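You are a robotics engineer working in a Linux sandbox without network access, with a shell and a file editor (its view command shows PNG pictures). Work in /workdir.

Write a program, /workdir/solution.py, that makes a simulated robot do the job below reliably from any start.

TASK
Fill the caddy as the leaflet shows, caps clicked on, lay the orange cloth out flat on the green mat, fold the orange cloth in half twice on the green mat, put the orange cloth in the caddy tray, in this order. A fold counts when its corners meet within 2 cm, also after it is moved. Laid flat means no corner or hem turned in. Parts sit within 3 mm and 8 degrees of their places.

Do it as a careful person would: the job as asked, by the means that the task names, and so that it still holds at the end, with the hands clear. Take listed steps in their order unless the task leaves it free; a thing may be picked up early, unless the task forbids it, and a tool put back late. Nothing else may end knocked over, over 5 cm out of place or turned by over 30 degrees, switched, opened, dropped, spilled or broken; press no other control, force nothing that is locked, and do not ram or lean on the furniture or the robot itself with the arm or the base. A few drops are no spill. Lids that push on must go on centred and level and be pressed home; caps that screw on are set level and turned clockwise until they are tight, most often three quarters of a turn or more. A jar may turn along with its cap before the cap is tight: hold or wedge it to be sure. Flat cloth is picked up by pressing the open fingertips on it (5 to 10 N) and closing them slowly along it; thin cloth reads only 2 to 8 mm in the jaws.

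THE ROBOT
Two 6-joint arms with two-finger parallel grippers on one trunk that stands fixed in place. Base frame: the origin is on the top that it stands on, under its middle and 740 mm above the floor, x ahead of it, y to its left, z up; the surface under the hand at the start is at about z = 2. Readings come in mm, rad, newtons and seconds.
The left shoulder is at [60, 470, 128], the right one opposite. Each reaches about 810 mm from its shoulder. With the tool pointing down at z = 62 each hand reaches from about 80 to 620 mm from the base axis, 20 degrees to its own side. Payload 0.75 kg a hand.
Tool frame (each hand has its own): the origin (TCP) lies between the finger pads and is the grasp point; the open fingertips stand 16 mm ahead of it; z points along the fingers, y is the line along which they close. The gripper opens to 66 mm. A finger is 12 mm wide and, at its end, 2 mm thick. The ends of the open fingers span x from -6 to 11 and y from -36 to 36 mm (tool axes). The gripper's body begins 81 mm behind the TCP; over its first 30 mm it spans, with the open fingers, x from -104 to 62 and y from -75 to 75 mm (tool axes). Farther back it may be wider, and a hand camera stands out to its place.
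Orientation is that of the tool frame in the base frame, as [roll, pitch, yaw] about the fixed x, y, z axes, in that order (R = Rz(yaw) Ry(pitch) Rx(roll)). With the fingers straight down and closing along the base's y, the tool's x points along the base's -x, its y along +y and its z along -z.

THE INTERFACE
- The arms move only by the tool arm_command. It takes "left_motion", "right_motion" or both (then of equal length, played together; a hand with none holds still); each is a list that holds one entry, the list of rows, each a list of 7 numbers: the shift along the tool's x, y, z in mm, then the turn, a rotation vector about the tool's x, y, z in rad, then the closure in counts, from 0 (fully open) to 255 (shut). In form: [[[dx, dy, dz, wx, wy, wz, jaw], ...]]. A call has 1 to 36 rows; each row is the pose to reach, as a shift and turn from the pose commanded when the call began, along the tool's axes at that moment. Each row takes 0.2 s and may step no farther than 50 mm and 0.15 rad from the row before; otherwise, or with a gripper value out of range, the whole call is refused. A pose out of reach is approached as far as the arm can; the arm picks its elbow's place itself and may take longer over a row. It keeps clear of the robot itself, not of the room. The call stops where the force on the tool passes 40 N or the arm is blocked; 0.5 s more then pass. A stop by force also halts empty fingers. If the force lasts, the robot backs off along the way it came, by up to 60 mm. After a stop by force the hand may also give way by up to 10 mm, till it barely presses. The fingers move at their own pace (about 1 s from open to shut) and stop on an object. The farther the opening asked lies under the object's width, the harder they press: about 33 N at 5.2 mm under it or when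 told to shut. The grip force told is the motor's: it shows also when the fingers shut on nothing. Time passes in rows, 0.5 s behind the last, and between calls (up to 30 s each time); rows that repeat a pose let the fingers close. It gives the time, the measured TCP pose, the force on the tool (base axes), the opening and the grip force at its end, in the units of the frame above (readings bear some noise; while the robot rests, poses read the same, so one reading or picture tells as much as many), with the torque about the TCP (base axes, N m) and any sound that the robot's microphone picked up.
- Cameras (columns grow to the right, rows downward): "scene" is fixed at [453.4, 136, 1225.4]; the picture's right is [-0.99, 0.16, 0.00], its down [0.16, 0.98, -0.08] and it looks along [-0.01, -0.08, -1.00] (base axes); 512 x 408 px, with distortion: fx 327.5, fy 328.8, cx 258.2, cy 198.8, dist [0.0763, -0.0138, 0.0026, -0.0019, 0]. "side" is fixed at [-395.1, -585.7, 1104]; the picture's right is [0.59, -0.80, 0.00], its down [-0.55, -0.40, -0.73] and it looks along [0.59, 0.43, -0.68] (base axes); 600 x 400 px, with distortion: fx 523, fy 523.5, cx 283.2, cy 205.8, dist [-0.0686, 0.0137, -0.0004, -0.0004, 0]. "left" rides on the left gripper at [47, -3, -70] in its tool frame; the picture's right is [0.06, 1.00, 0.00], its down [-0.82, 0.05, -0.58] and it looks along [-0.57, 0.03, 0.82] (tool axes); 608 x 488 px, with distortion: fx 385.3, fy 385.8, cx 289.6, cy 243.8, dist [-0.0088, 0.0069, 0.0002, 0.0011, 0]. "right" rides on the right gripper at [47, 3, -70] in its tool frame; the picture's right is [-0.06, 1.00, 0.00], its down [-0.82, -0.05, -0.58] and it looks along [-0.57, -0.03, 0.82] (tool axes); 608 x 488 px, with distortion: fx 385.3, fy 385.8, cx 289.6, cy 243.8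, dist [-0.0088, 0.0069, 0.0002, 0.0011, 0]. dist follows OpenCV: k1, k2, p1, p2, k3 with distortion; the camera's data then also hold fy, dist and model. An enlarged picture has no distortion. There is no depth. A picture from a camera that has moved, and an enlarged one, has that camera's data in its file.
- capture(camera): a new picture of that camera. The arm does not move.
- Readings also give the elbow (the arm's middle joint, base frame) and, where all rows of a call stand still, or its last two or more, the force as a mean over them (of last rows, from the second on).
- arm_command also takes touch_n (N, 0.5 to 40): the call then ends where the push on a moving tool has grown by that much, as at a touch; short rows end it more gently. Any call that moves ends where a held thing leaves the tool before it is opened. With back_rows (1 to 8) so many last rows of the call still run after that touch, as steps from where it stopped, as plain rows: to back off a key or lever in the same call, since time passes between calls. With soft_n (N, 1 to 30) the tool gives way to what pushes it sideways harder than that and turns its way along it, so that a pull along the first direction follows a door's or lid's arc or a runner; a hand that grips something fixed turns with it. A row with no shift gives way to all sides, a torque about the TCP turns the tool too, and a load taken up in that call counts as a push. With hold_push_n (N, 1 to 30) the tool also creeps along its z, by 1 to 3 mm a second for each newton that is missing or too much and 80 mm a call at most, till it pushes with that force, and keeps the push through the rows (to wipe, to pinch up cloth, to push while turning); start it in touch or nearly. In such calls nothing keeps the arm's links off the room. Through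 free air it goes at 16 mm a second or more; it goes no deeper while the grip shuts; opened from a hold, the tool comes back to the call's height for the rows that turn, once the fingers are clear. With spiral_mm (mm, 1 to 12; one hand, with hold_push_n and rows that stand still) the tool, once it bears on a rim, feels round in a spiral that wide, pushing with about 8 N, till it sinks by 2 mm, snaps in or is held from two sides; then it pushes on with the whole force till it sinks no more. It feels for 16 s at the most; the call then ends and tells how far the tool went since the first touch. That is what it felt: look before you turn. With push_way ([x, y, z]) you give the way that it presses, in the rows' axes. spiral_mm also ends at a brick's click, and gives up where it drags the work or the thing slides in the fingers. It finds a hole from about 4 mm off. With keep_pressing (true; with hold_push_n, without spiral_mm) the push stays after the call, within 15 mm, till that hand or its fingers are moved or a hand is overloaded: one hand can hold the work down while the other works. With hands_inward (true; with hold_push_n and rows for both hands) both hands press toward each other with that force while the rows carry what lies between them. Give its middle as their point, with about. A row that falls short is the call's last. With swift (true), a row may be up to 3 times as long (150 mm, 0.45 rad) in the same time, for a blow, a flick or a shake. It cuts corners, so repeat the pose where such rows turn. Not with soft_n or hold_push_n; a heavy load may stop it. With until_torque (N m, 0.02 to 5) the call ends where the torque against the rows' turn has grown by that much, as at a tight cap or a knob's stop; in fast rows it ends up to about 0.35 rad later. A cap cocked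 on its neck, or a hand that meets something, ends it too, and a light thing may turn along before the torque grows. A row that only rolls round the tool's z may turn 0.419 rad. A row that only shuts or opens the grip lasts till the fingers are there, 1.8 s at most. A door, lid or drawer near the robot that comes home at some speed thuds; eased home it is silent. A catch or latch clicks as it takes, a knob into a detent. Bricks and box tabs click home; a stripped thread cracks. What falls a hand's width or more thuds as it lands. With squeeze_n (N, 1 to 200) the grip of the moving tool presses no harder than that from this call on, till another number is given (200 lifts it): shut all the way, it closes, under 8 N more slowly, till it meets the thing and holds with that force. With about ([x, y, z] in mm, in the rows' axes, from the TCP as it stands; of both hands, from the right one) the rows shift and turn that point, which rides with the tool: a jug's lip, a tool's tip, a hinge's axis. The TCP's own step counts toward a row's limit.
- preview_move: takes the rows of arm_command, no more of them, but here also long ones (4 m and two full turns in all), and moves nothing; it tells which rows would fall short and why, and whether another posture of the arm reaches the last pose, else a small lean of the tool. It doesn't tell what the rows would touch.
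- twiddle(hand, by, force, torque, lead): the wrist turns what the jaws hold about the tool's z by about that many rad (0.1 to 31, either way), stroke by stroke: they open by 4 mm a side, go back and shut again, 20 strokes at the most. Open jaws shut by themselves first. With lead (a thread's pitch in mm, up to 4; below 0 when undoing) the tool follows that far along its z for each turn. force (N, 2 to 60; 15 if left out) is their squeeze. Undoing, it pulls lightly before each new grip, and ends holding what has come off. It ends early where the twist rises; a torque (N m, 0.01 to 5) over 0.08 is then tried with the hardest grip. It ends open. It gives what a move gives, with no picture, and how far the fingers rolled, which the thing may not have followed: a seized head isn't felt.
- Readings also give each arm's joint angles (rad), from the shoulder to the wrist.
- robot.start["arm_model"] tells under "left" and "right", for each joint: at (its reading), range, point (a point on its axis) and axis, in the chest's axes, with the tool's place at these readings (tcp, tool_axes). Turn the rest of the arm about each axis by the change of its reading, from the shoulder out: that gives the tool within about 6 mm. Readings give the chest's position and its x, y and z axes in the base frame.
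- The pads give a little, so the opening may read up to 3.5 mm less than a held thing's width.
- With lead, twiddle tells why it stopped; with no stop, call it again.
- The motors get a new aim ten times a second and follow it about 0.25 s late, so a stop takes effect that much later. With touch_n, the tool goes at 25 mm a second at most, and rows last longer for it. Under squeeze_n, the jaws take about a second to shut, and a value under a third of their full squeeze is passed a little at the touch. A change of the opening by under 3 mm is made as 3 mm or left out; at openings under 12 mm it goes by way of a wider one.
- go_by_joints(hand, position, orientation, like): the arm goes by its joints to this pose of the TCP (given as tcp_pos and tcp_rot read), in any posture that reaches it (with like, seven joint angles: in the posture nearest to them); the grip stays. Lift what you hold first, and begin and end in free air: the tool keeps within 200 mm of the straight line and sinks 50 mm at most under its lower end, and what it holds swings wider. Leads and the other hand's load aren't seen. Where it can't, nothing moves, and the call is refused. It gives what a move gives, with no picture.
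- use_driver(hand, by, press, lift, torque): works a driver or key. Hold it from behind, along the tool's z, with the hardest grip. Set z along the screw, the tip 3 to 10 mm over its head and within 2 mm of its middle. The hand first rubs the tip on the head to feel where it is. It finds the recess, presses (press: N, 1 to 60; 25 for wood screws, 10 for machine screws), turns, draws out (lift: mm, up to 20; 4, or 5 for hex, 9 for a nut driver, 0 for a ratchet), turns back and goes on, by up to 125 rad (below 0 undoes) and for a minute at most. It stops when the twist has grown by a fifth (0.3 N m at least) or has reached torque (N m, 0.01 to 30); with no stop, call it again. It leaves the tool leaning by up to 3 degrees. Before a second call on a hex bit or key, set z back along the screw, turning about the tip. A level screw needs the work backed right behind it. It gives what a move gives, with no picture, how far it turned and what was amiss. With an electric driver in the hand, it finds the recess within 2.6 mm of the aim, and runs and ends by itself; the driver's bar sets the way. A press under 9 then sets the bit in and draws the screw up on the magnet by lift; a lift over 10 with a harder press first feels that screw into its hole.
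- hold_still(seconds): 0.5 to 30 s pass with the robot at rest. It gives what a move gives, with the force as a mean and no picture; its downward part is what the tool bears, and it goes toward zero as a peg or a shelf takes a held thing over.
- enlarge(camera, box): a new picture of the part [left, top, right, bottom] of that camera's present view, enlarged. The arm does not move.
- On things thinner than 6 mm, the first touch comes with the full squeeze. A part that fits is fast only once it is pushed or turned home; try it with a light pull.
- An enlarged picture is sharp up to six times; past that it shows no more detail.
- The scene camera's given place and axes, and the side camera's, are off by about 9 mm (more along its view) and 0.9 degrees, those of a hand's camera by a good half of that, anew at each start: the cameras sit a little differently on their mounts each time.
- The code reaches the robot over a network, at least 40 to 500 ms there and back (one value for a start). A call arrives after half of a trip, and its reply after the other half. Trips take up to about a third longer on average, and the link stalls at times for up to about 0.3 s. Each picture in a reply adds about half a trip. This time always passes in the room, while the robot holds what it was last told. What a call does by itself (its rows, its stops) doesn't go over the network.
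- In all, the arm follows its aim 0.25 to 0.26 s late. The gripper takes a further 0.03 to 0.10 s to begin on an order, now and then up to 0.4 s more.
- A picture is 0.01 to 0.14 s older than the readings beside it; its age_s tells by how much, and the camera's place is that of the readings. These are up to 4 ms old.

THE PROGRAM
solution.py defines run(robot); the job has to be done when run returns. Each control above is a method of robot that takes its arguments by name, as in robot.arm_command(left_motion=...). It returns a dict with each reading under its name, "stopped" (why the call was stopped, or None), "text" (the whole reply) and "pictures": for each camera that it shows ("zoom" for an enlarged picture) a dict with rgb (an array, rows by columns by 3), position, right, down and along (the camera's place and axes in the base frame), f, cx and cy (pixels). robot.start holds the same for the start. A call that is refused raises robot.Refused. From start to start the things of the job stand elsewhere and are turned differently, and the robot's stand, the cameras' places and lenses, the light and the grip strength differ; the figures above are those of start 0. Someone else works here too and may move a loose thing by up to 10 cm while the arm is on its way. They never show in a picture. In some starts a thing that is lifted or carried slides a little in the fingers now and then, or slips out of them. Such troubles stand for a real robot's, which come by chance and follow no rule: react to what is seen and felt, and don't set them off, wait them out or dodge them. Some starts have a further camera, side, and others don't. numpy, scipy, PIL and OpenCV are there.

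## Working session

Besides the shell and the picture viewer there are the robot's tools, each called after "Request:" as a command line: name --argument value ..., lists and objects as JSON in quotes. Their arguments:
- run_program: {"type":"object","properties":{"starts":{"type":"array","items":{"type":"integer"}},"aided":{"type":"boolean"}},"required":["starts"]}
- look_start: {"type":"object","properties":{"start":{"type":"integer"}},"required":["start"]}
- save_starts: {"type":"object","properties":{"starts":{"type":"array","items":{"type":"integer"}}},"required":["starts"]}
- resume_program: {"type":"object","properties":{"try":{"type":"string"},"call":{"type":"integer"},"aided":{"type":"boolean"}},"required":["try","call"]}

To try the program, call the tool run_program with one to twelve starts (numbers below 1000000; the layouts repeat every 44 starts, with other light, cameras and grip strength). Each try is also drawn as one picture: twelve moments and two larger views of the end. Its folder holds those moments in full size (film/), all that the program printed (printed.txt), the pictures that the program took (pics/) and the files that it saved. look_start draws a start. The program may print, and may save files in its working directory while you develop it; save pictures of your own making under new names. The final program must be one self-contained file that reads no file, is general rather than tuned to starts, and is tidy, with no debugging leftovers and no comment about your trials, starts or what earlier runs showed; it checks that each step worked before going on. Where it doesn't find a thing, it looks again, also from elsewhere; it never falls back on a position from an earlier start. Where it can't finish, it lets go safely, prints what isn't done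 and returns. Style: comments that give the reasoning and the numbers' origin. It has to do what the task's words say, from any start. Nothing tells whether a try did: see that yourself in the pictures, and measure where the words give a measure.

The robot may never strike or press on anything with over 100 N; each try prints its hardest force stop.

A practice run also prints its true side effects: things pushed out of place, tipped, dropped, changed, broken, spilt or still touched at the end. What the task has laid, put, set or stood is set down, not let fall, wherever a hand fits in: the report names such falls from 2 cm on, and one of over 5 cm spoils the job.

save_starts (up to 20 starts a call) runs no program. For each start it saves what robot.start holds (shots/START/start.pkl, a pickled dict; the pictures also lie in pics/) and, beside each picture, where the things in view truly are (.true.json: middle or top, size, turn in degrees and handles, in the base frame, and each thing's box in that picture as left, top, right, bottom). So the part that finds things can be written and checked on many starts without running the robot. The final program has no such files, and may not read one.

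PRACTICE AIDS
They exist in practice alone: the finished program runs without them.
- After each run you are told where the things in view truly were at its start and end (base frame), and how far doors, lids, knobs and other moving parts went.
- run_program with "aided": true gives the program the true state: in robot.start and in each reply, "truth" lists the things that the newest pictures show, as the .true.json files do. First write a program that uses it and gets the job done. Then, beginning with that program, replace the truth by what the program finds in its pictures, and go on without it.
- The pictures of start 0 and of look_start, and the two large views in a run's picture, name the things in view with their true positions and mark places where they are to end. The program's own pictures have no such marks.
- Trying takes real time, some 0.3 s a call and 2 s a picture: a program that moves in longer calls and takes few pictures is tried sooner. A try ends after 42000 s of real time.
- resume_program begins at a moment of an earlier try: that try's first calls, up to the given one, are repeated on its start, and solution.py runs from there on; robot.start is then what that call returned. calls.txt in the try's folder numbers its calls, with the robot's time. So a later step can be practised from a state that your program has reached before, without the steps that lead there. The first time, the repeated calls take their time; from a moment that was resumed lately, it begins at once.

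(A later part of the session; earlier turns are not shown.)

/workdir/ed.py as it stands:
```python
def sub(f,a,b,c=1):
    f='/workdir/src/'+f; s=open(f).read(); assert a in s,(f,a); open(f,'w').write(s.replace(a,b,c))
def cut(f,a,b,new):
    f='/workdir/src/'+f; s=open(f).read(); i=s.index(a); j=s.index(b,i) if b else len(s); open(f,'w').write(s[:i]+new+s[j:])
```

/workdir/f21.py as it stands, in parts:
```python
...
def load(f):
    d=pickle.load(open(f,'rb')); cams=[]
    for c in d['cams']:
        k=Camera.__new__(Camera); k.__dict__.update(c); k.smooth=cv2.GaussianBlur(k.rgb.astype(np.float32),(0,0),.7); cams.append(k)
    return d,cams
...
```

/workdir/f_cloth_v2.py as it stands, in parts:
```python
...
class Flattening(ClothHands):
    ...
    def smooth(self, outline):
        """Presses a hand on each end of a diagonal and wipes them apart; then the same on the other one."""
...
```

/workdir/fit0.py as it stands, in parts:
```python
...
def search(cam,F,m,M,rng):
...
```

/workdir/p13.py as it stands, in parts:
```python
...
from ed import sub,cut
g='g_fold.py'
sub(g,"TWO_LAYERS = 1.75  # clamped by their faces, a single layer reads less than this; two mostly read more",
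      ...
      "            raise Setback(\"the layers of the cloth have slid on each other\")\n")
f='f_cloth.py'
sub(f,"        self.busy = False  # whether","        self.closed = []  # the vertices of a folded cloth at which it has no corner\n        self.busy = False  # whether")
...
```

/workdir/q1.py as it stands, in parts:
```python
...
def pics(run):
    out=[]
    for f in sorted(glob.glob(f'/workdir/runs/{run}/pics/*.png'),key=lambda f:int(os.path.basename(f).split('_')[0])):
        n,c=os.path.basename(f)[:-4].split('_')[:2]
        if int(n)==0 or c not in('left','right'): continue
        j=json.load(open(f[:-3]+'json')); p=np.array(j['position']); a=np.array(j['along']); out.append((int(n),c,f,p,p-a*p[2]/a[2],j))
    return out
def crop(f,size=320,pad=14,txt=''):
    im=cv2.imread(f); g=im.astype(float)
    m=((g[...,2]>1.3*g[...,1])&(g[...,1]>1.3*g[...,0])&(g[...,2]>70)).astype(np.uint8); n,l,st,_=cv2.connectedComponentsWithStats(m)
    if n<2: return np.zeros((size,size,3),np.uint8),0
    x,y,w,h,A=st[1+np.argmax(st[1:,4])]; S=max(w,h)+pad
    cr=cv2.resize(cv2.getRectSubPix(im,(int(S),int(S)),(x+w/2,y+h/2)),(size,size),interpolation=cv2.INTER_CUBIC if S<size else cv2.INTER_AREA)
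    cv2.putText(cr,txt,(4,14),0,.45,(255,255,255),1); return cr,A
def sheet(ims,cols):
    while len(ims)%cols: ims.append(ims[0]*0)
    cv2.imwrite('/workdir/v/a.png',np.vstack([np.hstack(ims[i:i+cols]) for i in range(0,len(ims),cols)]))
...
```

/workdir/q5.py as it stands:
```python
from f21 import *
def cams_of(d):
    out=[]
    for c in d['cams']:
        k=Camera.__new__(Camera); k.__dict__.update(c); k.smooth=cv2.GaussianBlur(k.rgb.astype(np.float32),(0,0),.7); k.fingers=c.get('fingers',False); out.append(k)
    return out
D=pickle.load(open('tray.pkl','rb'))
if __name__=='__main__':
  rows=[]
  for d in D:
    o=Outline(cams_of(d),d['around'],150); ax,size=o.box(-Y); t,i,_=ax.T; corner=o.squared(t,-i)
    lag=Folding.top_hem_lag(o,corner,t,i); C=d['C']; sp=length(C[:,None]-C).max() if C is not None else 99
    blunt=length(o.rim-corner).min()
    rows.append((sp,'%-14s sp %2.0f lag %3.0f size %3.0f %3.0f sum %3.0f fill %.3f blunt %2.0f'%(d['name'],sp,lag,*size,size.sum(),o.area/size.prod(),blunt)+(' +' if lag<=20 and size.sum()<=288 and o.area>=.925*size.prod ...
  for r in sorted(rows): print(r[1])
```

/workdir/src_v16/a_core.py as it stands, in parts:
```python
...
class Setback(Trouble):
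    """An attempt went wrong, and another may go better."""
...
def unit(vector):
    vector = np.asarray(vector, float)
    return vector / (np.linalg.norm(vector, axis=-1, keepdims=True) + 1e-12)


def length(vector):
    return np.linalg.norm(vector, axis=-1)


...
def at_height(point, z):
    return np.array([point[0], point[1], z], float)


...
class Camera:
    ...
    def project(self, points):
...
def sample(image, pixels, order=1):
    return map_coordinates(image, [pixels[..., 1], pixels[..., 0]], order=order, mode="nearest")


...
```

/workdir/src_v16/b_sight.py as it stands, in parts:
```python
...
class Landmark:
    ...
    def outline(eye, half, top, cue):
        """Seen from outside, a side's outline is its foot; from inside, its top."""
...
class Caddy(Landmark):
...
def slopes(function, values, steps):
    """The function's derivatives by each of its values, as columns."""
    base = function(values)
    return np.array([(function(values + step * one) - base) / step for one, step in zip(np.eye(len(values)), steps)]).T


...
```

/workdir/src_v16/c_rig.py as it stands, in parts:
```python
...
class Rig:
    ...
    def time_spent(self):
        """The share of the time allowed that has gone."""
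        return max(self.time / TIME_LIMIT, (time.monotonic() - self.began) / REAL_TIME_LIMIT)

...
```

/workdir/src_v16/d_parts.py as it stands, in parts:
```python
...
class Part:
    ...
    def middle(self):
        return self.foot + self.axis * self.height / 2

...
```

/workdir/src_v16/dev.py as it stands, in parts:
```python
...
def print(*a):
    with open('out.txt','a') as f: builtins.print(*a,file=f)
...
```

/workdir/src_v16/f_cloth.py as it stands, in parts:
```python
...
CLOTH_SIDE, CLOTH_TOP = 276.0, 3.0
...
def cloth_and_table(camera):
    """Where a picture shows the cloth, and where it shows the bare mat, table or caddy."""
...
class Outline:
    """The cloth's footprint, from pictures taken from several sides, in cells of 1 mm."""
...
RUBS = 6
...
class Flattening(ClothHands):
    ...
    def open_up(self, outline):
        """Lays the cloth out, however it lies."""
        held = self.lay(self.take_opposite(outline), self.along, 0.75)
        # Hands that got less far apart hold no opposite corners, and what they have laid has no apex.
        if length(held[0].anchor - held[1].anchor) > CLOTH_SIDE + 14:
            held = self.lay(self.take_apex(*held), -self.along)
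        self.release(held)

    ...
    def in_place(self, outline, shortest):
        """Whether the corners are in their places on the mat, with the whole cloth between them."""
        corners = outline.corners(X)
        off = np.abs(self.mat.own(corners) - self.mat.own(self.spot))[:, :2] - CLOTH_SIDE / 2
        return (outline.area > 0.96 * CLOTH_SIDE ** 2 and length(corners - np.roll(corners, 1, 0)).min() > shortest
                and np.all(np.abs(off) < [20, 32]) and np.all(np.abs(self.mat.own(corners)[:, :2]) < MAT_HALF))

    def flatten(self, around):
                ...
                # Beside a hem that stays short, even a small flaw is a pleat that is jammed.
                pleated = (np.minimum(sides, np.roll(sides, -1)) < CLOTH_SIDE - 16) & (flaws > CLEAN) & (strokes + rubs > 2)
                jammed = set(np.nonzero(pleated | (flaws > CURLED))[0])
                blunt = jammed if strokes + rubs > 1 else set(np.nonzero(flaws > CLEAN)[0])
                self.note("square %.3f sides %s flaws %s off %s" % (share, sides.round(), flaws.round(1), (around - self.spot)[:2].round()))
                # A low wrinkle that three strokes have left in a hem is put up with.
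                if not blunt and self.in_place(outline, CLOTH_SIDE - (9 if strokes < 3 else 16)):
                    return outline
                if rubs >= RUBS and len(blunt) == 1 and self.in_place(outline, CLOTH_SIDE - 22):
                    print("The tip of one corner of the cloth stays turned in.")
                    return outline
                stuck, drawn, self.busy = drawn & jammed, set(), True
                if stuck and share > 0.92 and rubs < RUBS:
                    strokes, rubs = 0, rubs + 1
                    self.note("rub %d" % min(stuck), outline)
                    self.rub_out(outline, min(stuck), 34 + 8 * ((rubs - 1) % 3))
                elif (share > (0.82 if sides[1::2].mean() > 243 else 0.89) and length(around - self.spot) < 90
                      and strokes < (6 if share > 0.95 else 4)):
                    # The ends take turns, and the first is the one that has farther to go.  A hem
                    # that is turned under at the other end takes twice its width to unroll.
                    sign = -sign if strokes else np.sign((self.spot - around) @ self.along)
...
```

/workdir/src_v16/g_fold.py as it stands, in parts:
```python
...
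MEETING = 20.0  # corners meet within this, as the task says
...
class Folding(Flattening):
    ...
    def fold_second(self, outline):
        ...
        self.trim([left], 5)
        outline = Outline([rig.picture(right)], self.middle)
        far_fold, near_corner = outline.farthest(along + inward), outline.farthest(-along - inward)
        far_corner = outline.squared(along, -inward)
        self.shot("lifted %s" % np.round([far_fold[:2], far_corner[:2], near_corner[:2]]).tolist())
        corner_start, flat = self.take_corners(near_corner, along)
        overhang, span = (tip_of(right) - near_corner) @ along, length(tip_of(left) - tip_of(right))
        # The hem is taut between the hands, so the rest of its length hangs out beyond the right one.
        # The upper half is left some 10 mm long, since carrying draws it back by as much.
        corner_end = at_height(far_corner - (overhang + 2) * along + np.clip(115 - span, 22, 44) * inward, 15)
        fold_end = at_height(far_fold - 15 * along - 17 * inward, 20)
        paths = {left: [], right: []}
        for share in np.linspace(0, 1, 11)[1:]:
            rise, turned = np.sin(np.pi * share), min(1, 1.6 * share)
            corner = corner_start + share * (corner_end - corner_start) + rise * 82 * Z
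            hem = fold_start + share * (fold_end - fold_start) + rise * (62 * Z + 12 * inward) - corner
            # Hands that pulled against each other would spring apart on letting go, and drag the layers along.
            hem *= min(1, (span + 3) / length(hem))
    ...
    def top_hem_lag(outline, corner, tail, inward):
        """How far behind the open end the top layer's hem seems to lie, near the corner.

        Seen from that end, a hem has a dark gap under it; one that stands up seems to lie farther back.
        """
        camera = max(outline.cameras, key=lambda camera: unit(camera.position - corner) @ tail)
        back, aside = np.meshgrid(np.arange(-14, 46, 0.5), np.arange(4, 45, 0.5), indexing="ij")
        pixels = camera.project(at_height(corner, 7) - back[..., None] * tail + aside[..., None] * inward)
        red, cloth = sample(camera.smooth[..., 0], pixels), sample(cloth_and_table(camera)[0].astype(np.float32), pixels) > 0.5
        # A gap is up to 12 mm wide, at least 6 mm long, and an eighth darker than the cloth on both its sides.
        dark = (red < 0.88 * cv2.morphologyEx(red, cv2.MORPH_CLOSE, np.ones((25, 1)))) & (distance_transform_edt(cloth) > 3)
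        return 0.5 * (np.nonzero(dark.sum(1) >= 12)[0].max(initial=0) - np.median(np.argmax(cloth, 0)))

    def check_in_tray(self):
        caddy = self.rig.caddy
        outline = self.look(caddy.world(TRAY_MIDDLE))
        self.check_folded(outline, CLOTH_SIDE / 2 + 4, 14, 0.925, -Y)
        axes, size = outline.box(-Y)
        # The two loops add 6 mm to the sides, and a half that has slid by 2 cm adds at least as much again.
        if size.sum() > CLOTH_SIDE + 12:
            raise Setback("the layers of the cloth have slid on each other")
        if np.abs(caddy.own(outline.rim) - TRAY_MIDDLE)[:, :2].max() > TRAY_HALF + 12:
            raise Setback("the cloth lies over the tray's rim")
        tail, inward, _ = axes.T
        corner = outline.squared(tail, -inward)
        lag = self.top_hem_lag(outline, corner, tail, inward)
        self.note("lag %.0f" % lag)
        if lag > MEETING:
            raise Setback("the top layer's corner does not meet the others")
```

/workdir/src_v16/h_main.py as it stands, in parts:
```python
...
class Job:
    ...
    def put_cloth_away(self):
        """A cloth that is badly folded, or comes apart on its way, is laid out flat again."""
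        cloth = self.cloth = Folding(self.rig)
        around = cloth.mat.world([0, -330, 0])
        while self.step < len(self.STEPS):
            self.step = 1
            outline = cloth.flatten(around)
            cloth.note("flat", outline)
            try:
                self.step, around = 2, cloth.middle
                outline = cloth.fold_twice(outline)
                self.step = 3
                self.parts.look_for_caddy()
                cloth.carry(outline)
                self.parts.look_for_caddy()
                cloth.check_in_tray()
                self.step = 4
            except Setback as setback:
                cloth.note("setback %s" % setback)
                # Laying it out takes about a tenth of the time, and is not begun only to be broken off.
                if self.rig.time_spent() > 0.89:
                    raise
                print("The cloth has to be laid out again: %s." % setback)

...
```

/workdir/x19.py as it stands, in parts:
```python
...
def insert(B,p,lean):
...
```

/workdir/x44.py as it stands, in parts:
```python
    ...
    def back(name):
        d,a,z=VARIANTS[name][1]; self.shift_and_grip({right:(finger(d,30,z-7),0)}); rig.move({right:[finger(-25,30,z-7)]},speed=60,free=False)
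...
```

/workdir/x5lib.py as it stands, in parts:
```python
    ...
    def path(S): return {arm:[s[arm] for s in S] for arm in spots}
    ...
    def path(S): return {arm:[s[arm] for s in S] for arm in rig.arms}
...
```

View /workdir/v/a.png

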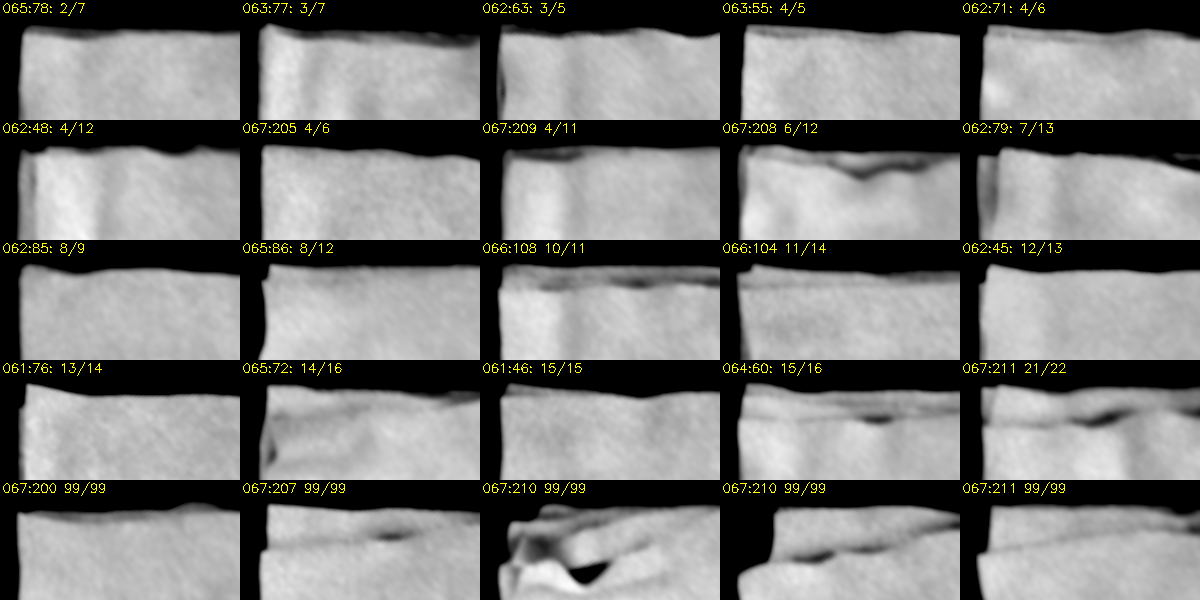

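```bash
cd /workdir; cat > q7.py <<'EOF'
import pickle,cv2,numpy as np,sys
from scipy.ndimage import distance_transform_edt
R=pickle.load(open('rect.pkl','rb'))
def lag2(red,cloth,thr,w=13):
    # red: back(-14..46) x aside(4..45), 0.5 mm
    shade=(1-red/cv2.morphologyEx(red,cv2.MORPH_CLOSE,np.ones((w,1))))*(distance_transform_edt(cloth)>3)
    H,W=shade.shape; best=np.zeros(H)
    for slope in np.arange(-.25,.151,.025):
        M=np.float32([[1,0,0],[slope,1,0]])
        line=cv2.warpAffine(shade,M,(W,H),flags=cv2.INTER_LINEAR|cv2.WARP_INVERSE_MAP)
        best=np.maximum(best,np.median(line,1))
    front=np.median(np.argmax(cloth,0)); k=np.nonzero(best>thr)[0].max(initial=0)
    return .5*(k-front),best[int(front)+28:].max(initial=0)
for r in sorted(R,key=lambda r:r['sp']):
    red,cl=r['red'][:,28:110].astype(np.float32),r['cloth'][:,28:110]
    print(r['name'][:7].ljust(7),'sp%3.0f tl%3.0f lag%4.0f'%(r['sp'],r['tl'],r['lag']),*['%4.0f'%lag2(red,cl,t)[0] for t in(.015,.02,.03)],'far %.3f'%lag2(red,cl,.02)[1],'bl%3.0f'%r['blunt'],'' if r['size'].sum()<=288+2*r['name'].startswith('067') and r['fill']>=.925 else 'X')
EOF
python3 q7.py | awk '{a[NR]=$0} END{h=int((NR+1)/2); for(i=1;i<=h;i++) printf "%-64s| %s\n",a[i],a[i+h]}' | head -40
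```

```text
063:55: sp  5 tl  4 lag -12  -12  -12  -12 far 0.006 bl  4      | 061:70: sp 19 tl 17 lag -13  -13  -13  -13 far 0.006 bl  2 X
062:63: sp  5 tl  3 lag -12  -12  -12  -12 far 0.007 bl  2      | 065:94: sp 20 tl  9 lag  25   30   28   26 far 0.226 bl  3 
067:205 sp  6 tl  4 lag -13  -13  -13  -13 far 0.005 bl  3      | 066:106 sp 21 tl 13 lag  12   18   18   18 far 0.058 bl 10 X
062:71: sp  6 tl  4 lag -13  -13  -13  -13 far 0.004 bl  4      | 065:69: sp 21 tl  8 lag  27   30   30   30 far 0.131 bl  3 X
063:77: sp  7 tl  3 lag -14  -14  -14  -14 far 0.006 bl  4      | 065:83: sp 21 tl  8 lag  26   28   28   28 far 0.074 bl  3 
063:50: sp  7 tl  2 lag   9   10    8  -11 far 0.004 bl  7      | 066:100 sp 21 tl 16 lag  22   26   26   26 far 0.168 bl  5 
065:78: sp  7 tl  2 lag -12  -12  -12  -12 far 0.005 bl  4      | 062:44: sp 21 tl 10 lag -14  -14  -14  -14 far 0.008 bl  2 X
062:85: sp  9 tl  8 lag -12  -12  -12  -12 far 0.006 bl  3      | 067:211 sp 22 tl 21 lag -12   28   27   26 far 0.044 bl  3 
067:209 sp 11 tl  4 lag -12  -12  -12  -12 far 0.003 bl  6      | 066:100 sp 22 tl 16 lag  11   16   16   16 far 0.056 bl 13 
066:108 sp 11 tl 10 lag -12   16  -12  -12 far 0.017 bl  4      | 066:102 sp 22 tl 15 lag  25   29   29   28 far 0.095 bl  4 
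066:108 sp 11 tl 11 lag  14   20   18   14 far 0.029 bl  2      | 066:102 sp 23 tl 15 lag  24   27   27   27 far 0.099 bl  8 
062:48: sp 12 tl  4 lag -12  -12  -12  -12 far 0.006 bl  4      | 066:126 sp 23 tl 22 lag  24   28   28   26 far 0.092 bl  2 X
067:208 sp 12 tl  6 lag -12  -12  -12  -12 far 0.003 bl  3      | 063:59: sp 24 tl 11 lag -15  -15  -15  -15 far 0.005 bl 10 X
061:76: sp 12 tl  8 lag -20  -20  -20  -20 far 0.009 bl 17      | 065:92: sp 25 tl 20 lag  26   27   27   26 far 0.075 bl  6 
065:86: sp 12 tl  8 lag -12  -12  -12  -12 far 0.003 bl  6      | 066:105 sp 26 tl 25 lag  22   22   22   22 far 0.146 bl 10 
062:79: sp 13 tl  7 lag -13  -13  -13  -13 far 0.006 bl  6      | 061:46: sp 26 tl  7 lag -16   30  -16  -16 far 0.017 bl 14 X
062:45: sp 13 tl 12 lag -14  -14  -14  -14 far 0.004 bl  5      | 066:105 sp 28 tl 27 lag  30   30   30   30 far 0.224 bl  2 
067:203 sp 13 tl 11 lag  20   15   15   14 far 0.034 bl  5 X    | 062:56: sp 29 tl 26 lag -12  -12  -12  -12 far 0.005 bl  3 X
066:104 sp 14 tl 11 lag -14   12   12   11 far 0.013 bl  5      | 061:74: sp 29 tl 29 lag -12  -12  -12  -12 far 0.005 bl  3 X
067:201 sp 14 tl  5 lag  11   12   12   12 far 0.005 bl  6      | 065:80: sp 30 tl 27 lag  36   40   40   40 far 0.093 bl  8 
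061:76: sp 14 tl 13 lag -14  -14  -14  -14 far 0.007 bl  4      | 062:77: sp 30 tl 10 lag  14   20   19   19 far 0.117 bl  9 X
061:74: sp 14 tl 13 lag -18  -18  -18  -18 far 0.014 bl 13 X    | 061:70: sp 31 tl  7 lag  14   16   16   15 far 0.045 bl 23 X
066:107 sp 14 tl 12 lag  18   23   23   22 far 0.083 bl  3      | 064:68: sp 33 tl 26 lag  32   38   38   38 far 0.207 bl  7 X
061:46: sp 15 tl 15 lag -13  -13  -13  -13 far 0.010 bl  4      | 063:60: sp 34 tl 29 lag  38   34   34   34 far 0.047 bl  7 X
064:49: sp 15 tl 14 lag  16   22   22   20 far 0.055 bl  4      | 067:202 sp 34 tl 13 lag  12   14   13   12 far 0.015 bl 11 
066:107 sp 15 tl 14 lag -16   16   16   14 far 0.045 bl 12      | 063:43: sp 36 tl 34 lag -12   13   12  -12 far 0.009 bl  7 X
065:72: sp 16 tl 14 lag -12   43   18  -12 far 0.021 bl  5      | 067:200 sp 99 tl 99 lag -12  -12  -12  -12 far 0.004 bl  4 X
064:60: sp 16 tl 15 lag -14   19   18   16 far 0.033 bl  4      | 067:200 sp 99 tl 99 lag -12  -12  -12  -12 far 0.006 bl  4 X
063:57: sp 17 tl 11 lag  24   16   15   14 far 0.029 bl  9      | 067:202 sp 99 tl 99 lag  14   20   19   18 far 0.048 bl 10 X
066:101 sp 17 tl 12 lag -12  -12  -12  -12 far 0.007 bl 10 X    | 067:202 sp 99 tl 99 lag  21   13   13   12 far 0.014 bl  3 
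067:206 sp 17 tl 14 lag  18   20   20   19 far 0.125 bl  4 X    | 067:203 sp 99 tl 99 lag  23   27   27   26 far 0.086 bl  3 
062:45: sp 17 tl 16 lag  13   19   19   18 far 0.057 bl  6      | 067:207 sp 99 tl 99 lag -12   25   24   22 far 0.034 bl  5 X
067:204 sp 18 tl 16 lag  18   24   24   23 far 0.085 bl  5      | 067:210 sp 99 tl 99 lag  38   46   45  -13 far 0.027 bl 12 
062:53: sp 18 tl 16 lag  18   23   23   23 far 0.081 bl  5      | 067:210 sp 99 tl 99 lag  29   33   33   33 far 0.080 bl 18 X
066:109 sp 19 tl 18 lag  20   24   22   22 far 0.043 bl  3      | 067:211 sp 99 tl 99 lag -12   28   27   26 far 0.037 bl  7 X
```

```bash
cd /workdir; sed -i 's/np.median(line,1)/line.mean(1)/; s/(.015,.02,.03)/(.022,.028,.035)/' q7.py; python3 q7.py | awk '$NF!="X"' | awk '{a[NR]=$0} END{h=int((NR+1)/2); for(i=1;i<=h;i++) printf "%-64s| %s\n",a[i],a[i+h]}' | head -30; cat > q8.py <<'EOF'
import sys,glob,re,numpy as np
for r in sys.argv[1:]:
  for f in sorted(glob.glob(f'runs/{r}_start*/out.txt')):
    order=None
    for l in open(f):
        m=re.match(r'K #(\d+) .*?\|(.*?)\| (\[.*?\]) \|(\[\[.*\]\]) (\S+) (\S+)',l)
        if not m: continue
        C=np.array(eval(m[4]),float); tag=m[2].split()[0]
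        if tag=='flat': order=[np.argmax(C@w) for w in([1,1,0],[1,-1,0],[-1,-1,0],[-1,1,0])]
        if order is None: continue
        K=C[order]
        if tag=='lifted': K0=K
        if tag=='box': mb=re.search(r'\[.*?\]',m[2])[0]
        if tag=='beyond': print(f[5:-8].replace('_start',':').ljust(7),m[2],mb,'L1 moved',(K[0]-K0[0])[:2],'L3',(K[2]-K[0])[:2],'L4',(K[3]-K[0])[:2],'sp %.0f'%np.linalg.norm(K[:,None]-K,axis=-1).max())
EOF
python3 q8.py 063 064 065 066 | tr -d '.' | cut -c1-130 | head -30
```

```text
063:55: sp  5 tl  4 lag -12  -12  -12  -12 far 0.007 bl  4      | 066:107 sp 15 tl 14 lag -16   18   16   14 far 0.039 bl 12 
062:63: sp  5 tl  3 lag -12  -12  -12  -12 far 0.006 bl  2      | 065:72: sp 16 tl 14 lag -12  -12  -12  -12 far 0.022 bl  5 
067:205 sp  6 tl  4 lag -13  -13  -13  -13 far 0.005 bl  3      | 064:60: sp 16 tl 15 lag -14   17   16  -14 far 0.032 bl  4 
062:71: sp  6 tl  4 lag -13  -13  -13  -13 far 0.004 bl  4      | 063:57: sp 17 tl 11 lag  24   31   30   28 far 0.056 bl  9 
063:77: sp  7 tl  3 lag -14  -14  -14  -14 far 0.008 bl  4      | 062:45: sp 17 tl 16 lag  13   20   20   19 far 0.056 bl  6 
063:50: sp  7 tl  2 lag   9   18   17   16 far 0.042 bl  7      | 067:204 sp 18 tl 16 lag  18   23   23   22 far 0.084 bl  5 
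065:78: sp  7 tl  2 lag -12  -12  -12  -12 far 0.005 bl  4      | 062:53: sp 18 tl 16 lag  18   24   24   24 far 0.095 bl  5 
062:85: sp  9 tl  8 lag -12  -12  -12  -12 far 0.006 bl  3      | 066:109 sp 19 tl 18 lag  20   24   23   22 far 0.047 bl  3 
067:209 sp 11 tl  4 lag -12    6  -12  -12 far 0.008 bl  6      | 065:94: sp 20 tl  9 lag  25   31   30   30 far 0.191 bl  3 
066:108 sp 11 tl 10 lag -12  -12  -12  -12 far 0.021 bl  4      | 065:83: sp 21 tl  8 lag  26   30   29   28 far 0.091 bl  3 
066:108 sp 11 tl 11 lag  14   20   18   16 far 0.043 bl  2      | 066:100 sp 21 tl 16 lag  22   28   27   27 far 0.151 bl  5 
062:48: sp 12 tl  4 lag -12  -12  -12  -12 far 0.006 bl  4      | 067:211 sp 22 tl 21 lag -12   28   27   24 far 0.044 bl  3 
067:208 sp 12 tl  6 lag -12  -12  -12  -12 far 0.005 bl  3      | 066:100 sp 22 tl 16 lag  11   16   16   16 far 0.078 bl 13 
061:76: sp 12 tl  8 lag -20  -20  -20  -20 far 0.012 bl 17      | 066:102 sp 22 tl 15 lag  25   28   28   28 far 0.105 bl  4 
065:86: sp 12 tl  8 lag -12  -12  -12  -12 far 0.004 bl  6      | 066:102 sp 23 tl 15 lag  24   28   28   26 far 0.116 bl  8 
062:79: sp 13 tl  7 lag -13  -13  -13  -13 far 0.006 bl  6      | 065:92: sp 25 tl 20 lag  26   27   27   27 far 0.133 bl  6 
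062:45: sp 13 tl 12 lag -14  -14  -14  -14 far 0.005 bl  5      | 066:105 sp 26 tl 25 lag  22   32   31   31 far 0.158 bl 10 
066:104 sp 14 tl 11 lag -14   12   10  -14 far 0.013 bl  5      | 066:105 sp 28 tl 27 lag  30   38   38   38 far 0.191 bl  2 
067:201 sp 14 tl  5 lag  11   17   16   16 far 0.047 bl  6      | 065:80: sp 30 tl 27 lag  36   40   40   40 far 0.095 bl  8 
061:76: sp 14 tl 13 lag -14  -14  -14  -14 far 0.008 bl  4      | 067:202 sp 34 tl 13 lag  12   17   16   14 far 0.037 bl 11 
066:107 sp 14 tl 12 lag  18   24   24   24 far 0.098 bl  3      | 067:202 sp 99 tl 99 lag  21   28   27   25 far 0.057 bl  3 
061:46: sp 15 tl 15 lag -13  -13  -13  -13 far 0.009 bl  4      | 067:203 sp 99 tl 99 lag  23   27   27   26 far 0.082 bl  3 
064:49: sp 15 tl 14 lag  16   23   22   22 far 0.065 bl  4      | 067:210 sp 99 tl 99 lag  38   46   46   46 far 0.105 bl 12 
064:49  beyond [ 5 -7]  [140 142] L1 moved [-3  0] L3 [ 8 -2] L4 [ 2 -8] sp 12
064:60  beyond [-2 -4]  [140 140] L1 moved [-5 -2] L3 [ 2 -3] L4 [-2 -6] sp 10
064:68  beyond [ 2 -2]  [142 139] L1 moved [-6 -3] L3 [  5 -12] L4 [-14 -19] sp 26
065:69  beyond [  3 -12]  [138 150] L1 moved [-6 -1] L3 [  6 -17] L4 [  1 -14] sp 24
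065:72  beyond [ 2 -7]  [137 143] L1 moved [-7 -2] L3 [ 7 -3] L4 [-2 -7] sp 11
065:78  beyond [  6 -10]  [137 147] L1 moved [-3  1] L3 [ 6 -8] L4 [  3 -12] sp 13
065:80  beyond [ 2 -8]  [135 141] L1 moved [-5 -1] L3 [ 7 -3] L4 [-8 -6] sp 21
065:83  beyond [ 7 -7]  [141 144] L1 moved [-3  0] L3 [ 6 -8] L4 [ -3 -11] sp 22
065:86  beyond [ 5 -9]  [142 147] L1 moved [-2 -1] L3 [ 10 -10] L4 [  2 -17] sp 17
065:90  beyond [ 17 -11]  [147 145] L1 moved [-7  0] L3 [ 22 -10] L4 [ 22 -13] sp 26
065:92  beyond [  8 -11]  [138 147] L1 moved [-2  0] L3 [  5 -13] L4 [ -1 -13] sp 16
065:94  beyond [  9 -11]  [142 150] L1 moved [-3  0] L3 [  7 -13] L4 [ 0 -7] sp 18
066:100 beyond [ 6 -4]  [135 140] L1 moved [-2 -1] L3 [ 3 -2] L4 [-2 -7] sp 18
066:101 beyond [11 -2]  [141 138] L1 moved [-5 -1] L3 [20 -2] L4 [14 -5] sp 20
066:102 beyond [ 2 -6]  [138 143] L1 moved [-6  0] L3 [10 -8] L4 [ 2 -7] sp 21
066:104 beyond [12 -6]  [143 144] L1 moved [-4  0] L3 [21  2] L4 [ 8 -9] sp 21
066:105 beyond [12 -3]  [148 139] L1 moved [0 0] L3 [9 1] L4 [-22  -1] sp 31
066:106 beyond [23 -1]  [152 138] L1 moved [-4 -2] L3 [27  6] L4 [17  3] sp 30
066:107 beyond [ 6 -2]  [137 139] L1 moved [-3 -1] L3 [ 6 -8] L4 [ 5 -8] sp 13
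066:108 beyond [ 0 -2]  [136 139] L1 moved [-3 -1] L3 [ 2 -5] L4 [ 1 -8] sp 9
066:109 beyond [12 -2]  [146 138] L1 moved [-3 -2] L3 [13 -3] L4 [-1 -4] sp 17
066:126 beyond [ 0 -4]  [138 141] L1 moved [-1 -1] L3 [-11   2] L4 [-15  -6] sp 18
```

```bash
cd /workdir; cat > q9.py <<'EOF'
from q1 import *
ims=[]
for s,ns in((207,(1229,1451,910)),(210,(99999,))):
    P=pics(f'067_start{s}')
    for n in ns:
        k=max(i for i,p in enumerate(P) if p[0]<=n); print(s,[(p[0],p[1][0]) for p in P[k-8:k+1]])
        R=[p for p in P[k-4:k+1] if p[1]=='right'][-4:]
        for p in R: ims.append(crop(p[2],300,txt=f'{s}:{p[0]}')[0])
        while len(ims)%4: ims.append(ims[0]*0)
sheet(ims,4)
EOF
python3 q9.py | head; sed -n '1,2000p' runs/067_start207/calls.txt | awk '$1>=1105 && $1<=1160' | awk '{printf "%s:%s:%s ",$1,$2,substr($4,1,3)}' | cut -c1-1200
```

```text
207 [(1157, 'r'), (1169, 'l'), (1170, 'r'), (1177, 'l'), (1178, 'r'), (1195, 'r'), (1198, 'r'), (1228, 'l'), (1229, 'r')]
207 [(1365, 'r'), (1380, 'l'), (1381, 'r'), (1387, 'l'), (1388, 'r'), (1405, 'r'), (1408, 'r'), (1450, 'l'), (1451, 'r')]
207 [(843, 'r'), (857, 'l'), (858, 'r'), (865, 'l'), (866, 'r'), (883, 'r'), (885, 'r'), (909, 'l'), (910, 'r')]
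210 [(1801, 'r'), (1815, 'l'), (1816, 'r'), (1830, 'l'), (1831, 'r'), (1837, 'l'), (1838, 'r'), (1856, 'r'), (1858, 'r')]
1105:1663.6:arm 1106:1668.4:arm 1107:1669.5:arm 1108:1670.7:arm 1109:1670.8:cap 1110:1671.0:cap 1111:1672.2:arm 1112:1673.0:arm 1113:1673.8:arm 1114:1675.0:arm 1115:1676.3:arm 1116:1683.1:arm 1117:1684.6:arm 1118:1685.5:go_ 1119:1686.3:go_ 1120:1690.8:arm 1121:1694.7:arm 1122:1696.6:arm 1123:1698.2:arm 1124:1699.0:go_ 1125:1702.1:arm 1126:1704.3:arm 1127:1704.4:cap 1128:1706.9:arm 1129:1707.7:arm 1130:1707.8:cap 1131:1712.4:arm 1132:1714.5:arm 1133:1716.1:arm 1134:1717.6:arm 1135:1719.4:arm 1136:1721.2:arm 1137:1722.9:arm 1138:1724.5:arm 1139:1726.3:arm 1140:1727.7:arm 1141:1729.5:arm 1142:1731.4:arm 1143:1733.0:arm 1144:1734.0:arm 1145:1735.7:arm 1146:1736.5:go_ 1147:1740.2:arm 1148:1742.0:arm 1149:1743.4:arm 1150:1744.3:go_ 1151:1747.5:arm 1152:1749.1:arm 1153:1752.2:arm 1154:1753.8:arm 1155:1755.8:arm 1156:1756.7:go_ 1157:1759.2:arm 1158:1761.6:arm 1159:1761.7:cap 1160:1762.4:cap 
```

View /workdir/v/a.png

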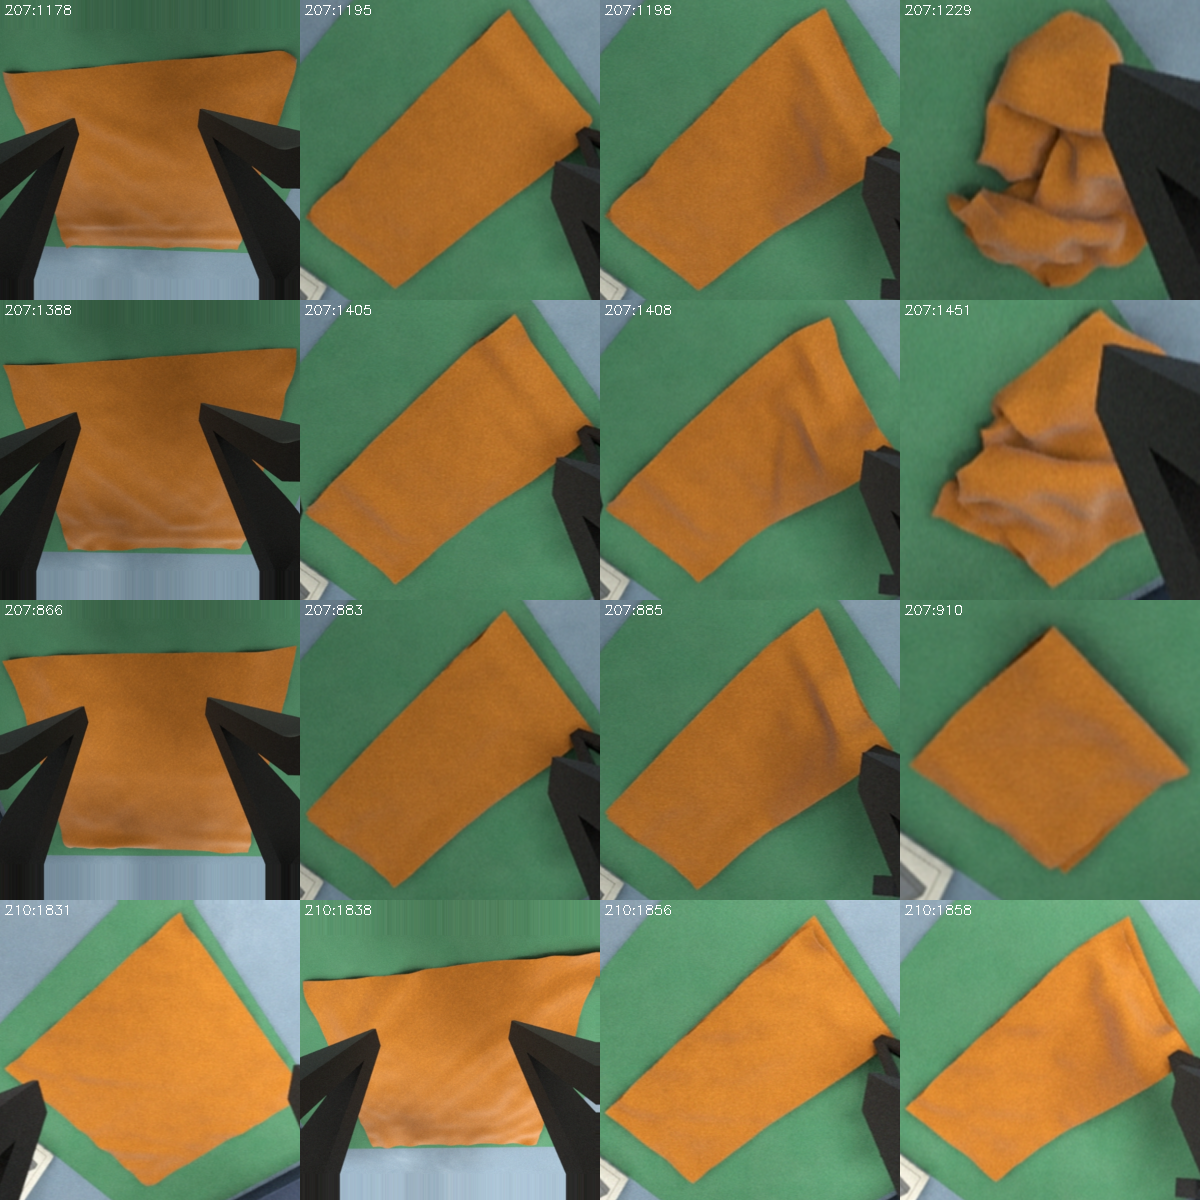

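```bash
cd /workdir; python3 - <<'EOF' | cut -c1-1500 | head -12
import glob,re,numpy as np
for r in ('062','063','064','065','066'):
  s=r+' '
  for f in sorted(glob.glob(f'runs/{r}_start*/out.txt')):
    ws=[]
    for l in open(f):
        m=re.match(r'K #(\d+) .*?\|(.*?)\| (\[.*?\]) \|(\[\[.*\]\]) (\S+) (\S+)',l)
        if not m: continue
        C=np.array(eval(m[4]),float); tag=m[2].split()[0]
        if tag=='clamped': N=C[np.argsort(C[:,0])[:2]]; ws.append('%.1f(z%.0f d%.0f)'%(eval(m[3])[1],N[:,2].min(),np.linalg.norm(N[0]-N[1])))
        if tag=='box' and ws: s+=f[14:-8]+':'+','.join(ws)+'>%.0f  '%np.linalg.norm(C[:,None]-C,axis=-1).max(); ws=[]
  print(s)
EOF
```

```text
062 44:1.6(z31 d12),1.6(z35 d9),1.6(z38 d11)>27  44:1.8(z4 d27)>40  45:1.7(z31 d13),1.7(z35 d8),1.7(z42 d8)>18  45:1.7(z28 d5),1.7(z33 d7),1.7(z26 d17)>20  48:1.6(z31 d5),1.6(z36 d4),1.6(z42 d3)>15  53:2.0(z33 d4)>14  56:2.0(z35 d6)>42  58:2.7(z3 d39)>31  58:2.4(z8 d27)>65  63:1.9(z33 d14)>18  71:2.0(z33 d8)>18  77:1.9(z36 d21)>30  79:1.8(z32 d8)>17  85:2.0(z35 d4)>20  
063 43:1.7(z30 d6),1.7(z43 d3)>39  49:1.7(z35 d9),1.7(z36 d13)>14  50:1.9(z31 d4)>20  51:2.0(z30 d29)>43  52:1.7(z32 d7),1.7(z39 d7)>9  52:2.0(z34 d7)>16  55:1.9(z33 d6)>15  57:1.7(z27 d5),1.7(z32 d14)>10  59:1.8(z34 d9)>19  60:8.4(z12 d27)>29  61:1.6(z3 d25),2.2(z3 d56)>24  61:3.2(z3 d17)>26  77:1.9(z32 d6)>9  
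064 49:1.7(z30 d6)>12  59:1.9(z12 d3)>26  60:2.5(z26 d5),1.9(z35 d5)>10  65:2.1(z23 d8)>33  68:2.0(z30 d13)>26  
065 69:1.8(z9 d30)>24  72:2.2(z13 d32)>11  78:1.9(z32 d6)>13  80:1.9(z15 d36)>21  83:1.9(z9 d36)>22  86:1.6(z31 d6)>17  90:2.0(z16 d4)>26  92:1.9(z32 d12)>16  94:1.8(z15 d34)>18  
066 100:1.8(z22 d18)>18  101:1.8(z19 d7),1.8(z32 d5),1.8(z18 d13),1.8(z34 d8)>20  102:2.2(z3 d33),1.9(z11 d26),1.9(z8 d29),1.9(z14 d25)>21  104:2.2(z5 d34),1.9(z19 d17),1.9(z22 d9)>21  105:1.8(z27 d22)>31  106:1.7(z36 d15),2.0(z32 d14),1.7(z37 d10),1.7(z40 d15)>30  107:1.8(z34 d16),1.8(z33 d13),1.8(z29 d15),1.8(z32 d17)>13  108:1.8(z37 d11)>9  109:1.9(z34 d11)>17  126:1.9(z24 d20)>18  
```

```bash
cd /workdir; cat > /tmp/e19.py <<'EOF'
import sys; sys.path.insert(0,'/workdir')
from ed import *
cut('g_fold.py','        Seen from that end, a hem has a dark gap under it;','    def check_in_tray(','''        Seen from that end, a hem has a dark line under it; one that stands up seems to lie farther back.
        """
        camera = max(outline.cameras, key=lambda camera: unit(camera.position - corner) @ tail)
        back, aside = np.meshgrid(np.arange(-14, 46, 0.5), np.arange(4, 45, 0.5), indexing="ij")
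        pixels = camera.project(at_height(corner, 7) - back[..., None] * tail + aside[..., None] * inward)
        red, cloth = sample(camera.smooth[..., 0], pixels), sample(cloth_and_table(camera)[0].astype(np.float32), pixels) > 0.5
        # Under a hem that lies flat, the line is only some 4 % darker than the cloth 3 mm to either side.
        # The weave's own pattern averages out to 1 % along straight lines, which are tried at several slopes.
        shade = (1 - red / cv2.morphologyEx(red, cv2.MORPH_CLOSE, np.ones((13, 1)))) * (distance_transform_edt(cloth) > 3)
        rows, columns = np.indices(shade.shape)
        lines = np.max([map_coordinates(shade, [rows + slope * columns, columns], order=1).mean(1)
                        for slope in np.arange(-0.25, 0.16, 0.025)], 0)
        return 0.5 * (np.nonzero(lines > 0.028)[0].max(initial=0) - np.median(np.argmax(cloth, 0)))

''')
cut('g_fold.py','        lag = self.top_hem_lag(outline, corner, tail, inward)',None,'''        # Corners that are curled up, or have slid apart sideways, leave the outline's corner blunt.
        if length(outline.rim - corner).min() > 8.5:
            raise Setback("the corners do not lie on each other")
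        # At the camera's slant, the top layer's height adds some 5 mm to its lag.
        if self.top_hem_lag(outline, corner, tail, inward) > MEETING + 5:
            raise Setback("the top layer's corner does not meet the others")
''')
sub('g_fold.py','(overhang + 2) * along','(overhang - 1) * along')
sub('g_fold.py','# The upper half is left some 10 mm long, since carrying draws it back by as much.','# The upper half is left some 12 mm long, since towing draws the slack out of the lower one.')
sub('f_cloth.py','''                if rubs >= RUBS and len(blunt) == 1 and self.in_place(outline, CLOTH_SIDE - 22):
                    print("The tip of one corner of the cloth stays turned in.")
                    return outline
                stuck, drawn, self.busy = drawn & jammed, set(), True
                if stuck and share > 0.92 and rubs < RUBS:''','''                # A tip that no rubbing frees may come free when the cloth is laid anew, if there is time for that.
                hopeless = rubs >= RUBS and len(blunt) == 1 and self.in_place(outline, CLOTH_SIDE - 22)
                if hopeless and self.rig.time_spent() > 0.55:
                    print("The tip of one corner of the cloth stays turned in.")
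                    return outline
                stuck, drawn, self.busy = drawn & jammed, set(), True
                if hopeless:
                    strokes = rubs = lays = 0
                    self.open_up(outline)
                elif stuck and share > 0.92 and rubs < RUBS:''')
sub('h_main.py','''                # Laying it out takes about a tenth of the time, and is not begun only to be broken off.
                if self.rig.time_spent() > 0.89:''','''                # A new attempt is not begun only to be broken off.
                if self.rig.time_spent() > 0.8:''')
EOF
python3 /tmp/e19.py; cat > q10.py <<'EOF'
from q5 import *
import types
res=[]
for d in D:
    o=Outline(cams_of(d),d['around'],150); f=Folding.__new__(Folding); f.look=lambda a:o
    c=Caddy(np.array([*(o.middle[:2]+[31,0]),0])); f.rig=types.SimpleNamespace(caddy=c); C=d['C']
    try: f.check_in_tray(); r='ok'
    except Setback as s: r=str(s)[4:12]
    res.append((length(C[:,None]-C).max() if C is not None else 99,r))
print(' '.join('%.0f:%s'%r for r in sorted(res)))
EOF
python3 q10.py | head -5; python3 - <<'EOF'
import sys; sys.path.insert(0,'/workdir')
from q1 import *
P=pics('067_start210'); k=max(i for i,p in enumerate(P) if p[0]<=1034); L=[p for p in P[:k] if p[0]>430 and p[1]=='right']
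S=[(p,)+crop(p[2],300,txt=str(p[0])) for p in L]; S=[s for s in S if s[2]>25000 and s[0][3][2]>380]
print([s[0][0] for s in S]); sheet([s[1] for s in S[-8:]],4)
EOF
```

```text
5:ok 5:ok 6:ok 6:ok 7:ok 7:ok 7:ok 9:ok 11:ok 11:ok 11:ok 12:ok 12:ok 12:corners  12:ok 13:ok 13:ok 13:layers o 14:ok 14:layers o 14:ok 14:layers o 14:ok 15:ok 15:ok 15:corners  16:ok 16:ok 17:corners  17:layers o 17:layers o 17:ok 18:ok 18:ok 19:ok 19:layers o 20:top laye 21:layers o 21:layers o 21:top laye 21:top laye 21:layers o 22:top laye 22:corners  22:top laye 23:top laye 23:layers o 24:layers o 25:top laye 26:corners  26:layers o 28:top laye 29:layers o 29:layers o 30:top laye 30:layers o 31:layers o 33:layers o 34:layers o 34:corners  36:layers o 99:corners  99:layers o 99:layers o 99:layers o 99:layers o 99:layers o 99:layers o 99:layers o 99:top laye
[445, 448, 464, 479, 482, 499, 502, 519, 522, 554, 558, 574, 598, 616, 631, 649, 673, 699, 702, 718, 734, 737, 761, 775, 790, 793, 818, 832, 848, 851, 873, 889, 903, 906, 931, 946, 961, 964, 981, 1005, 1007]
```

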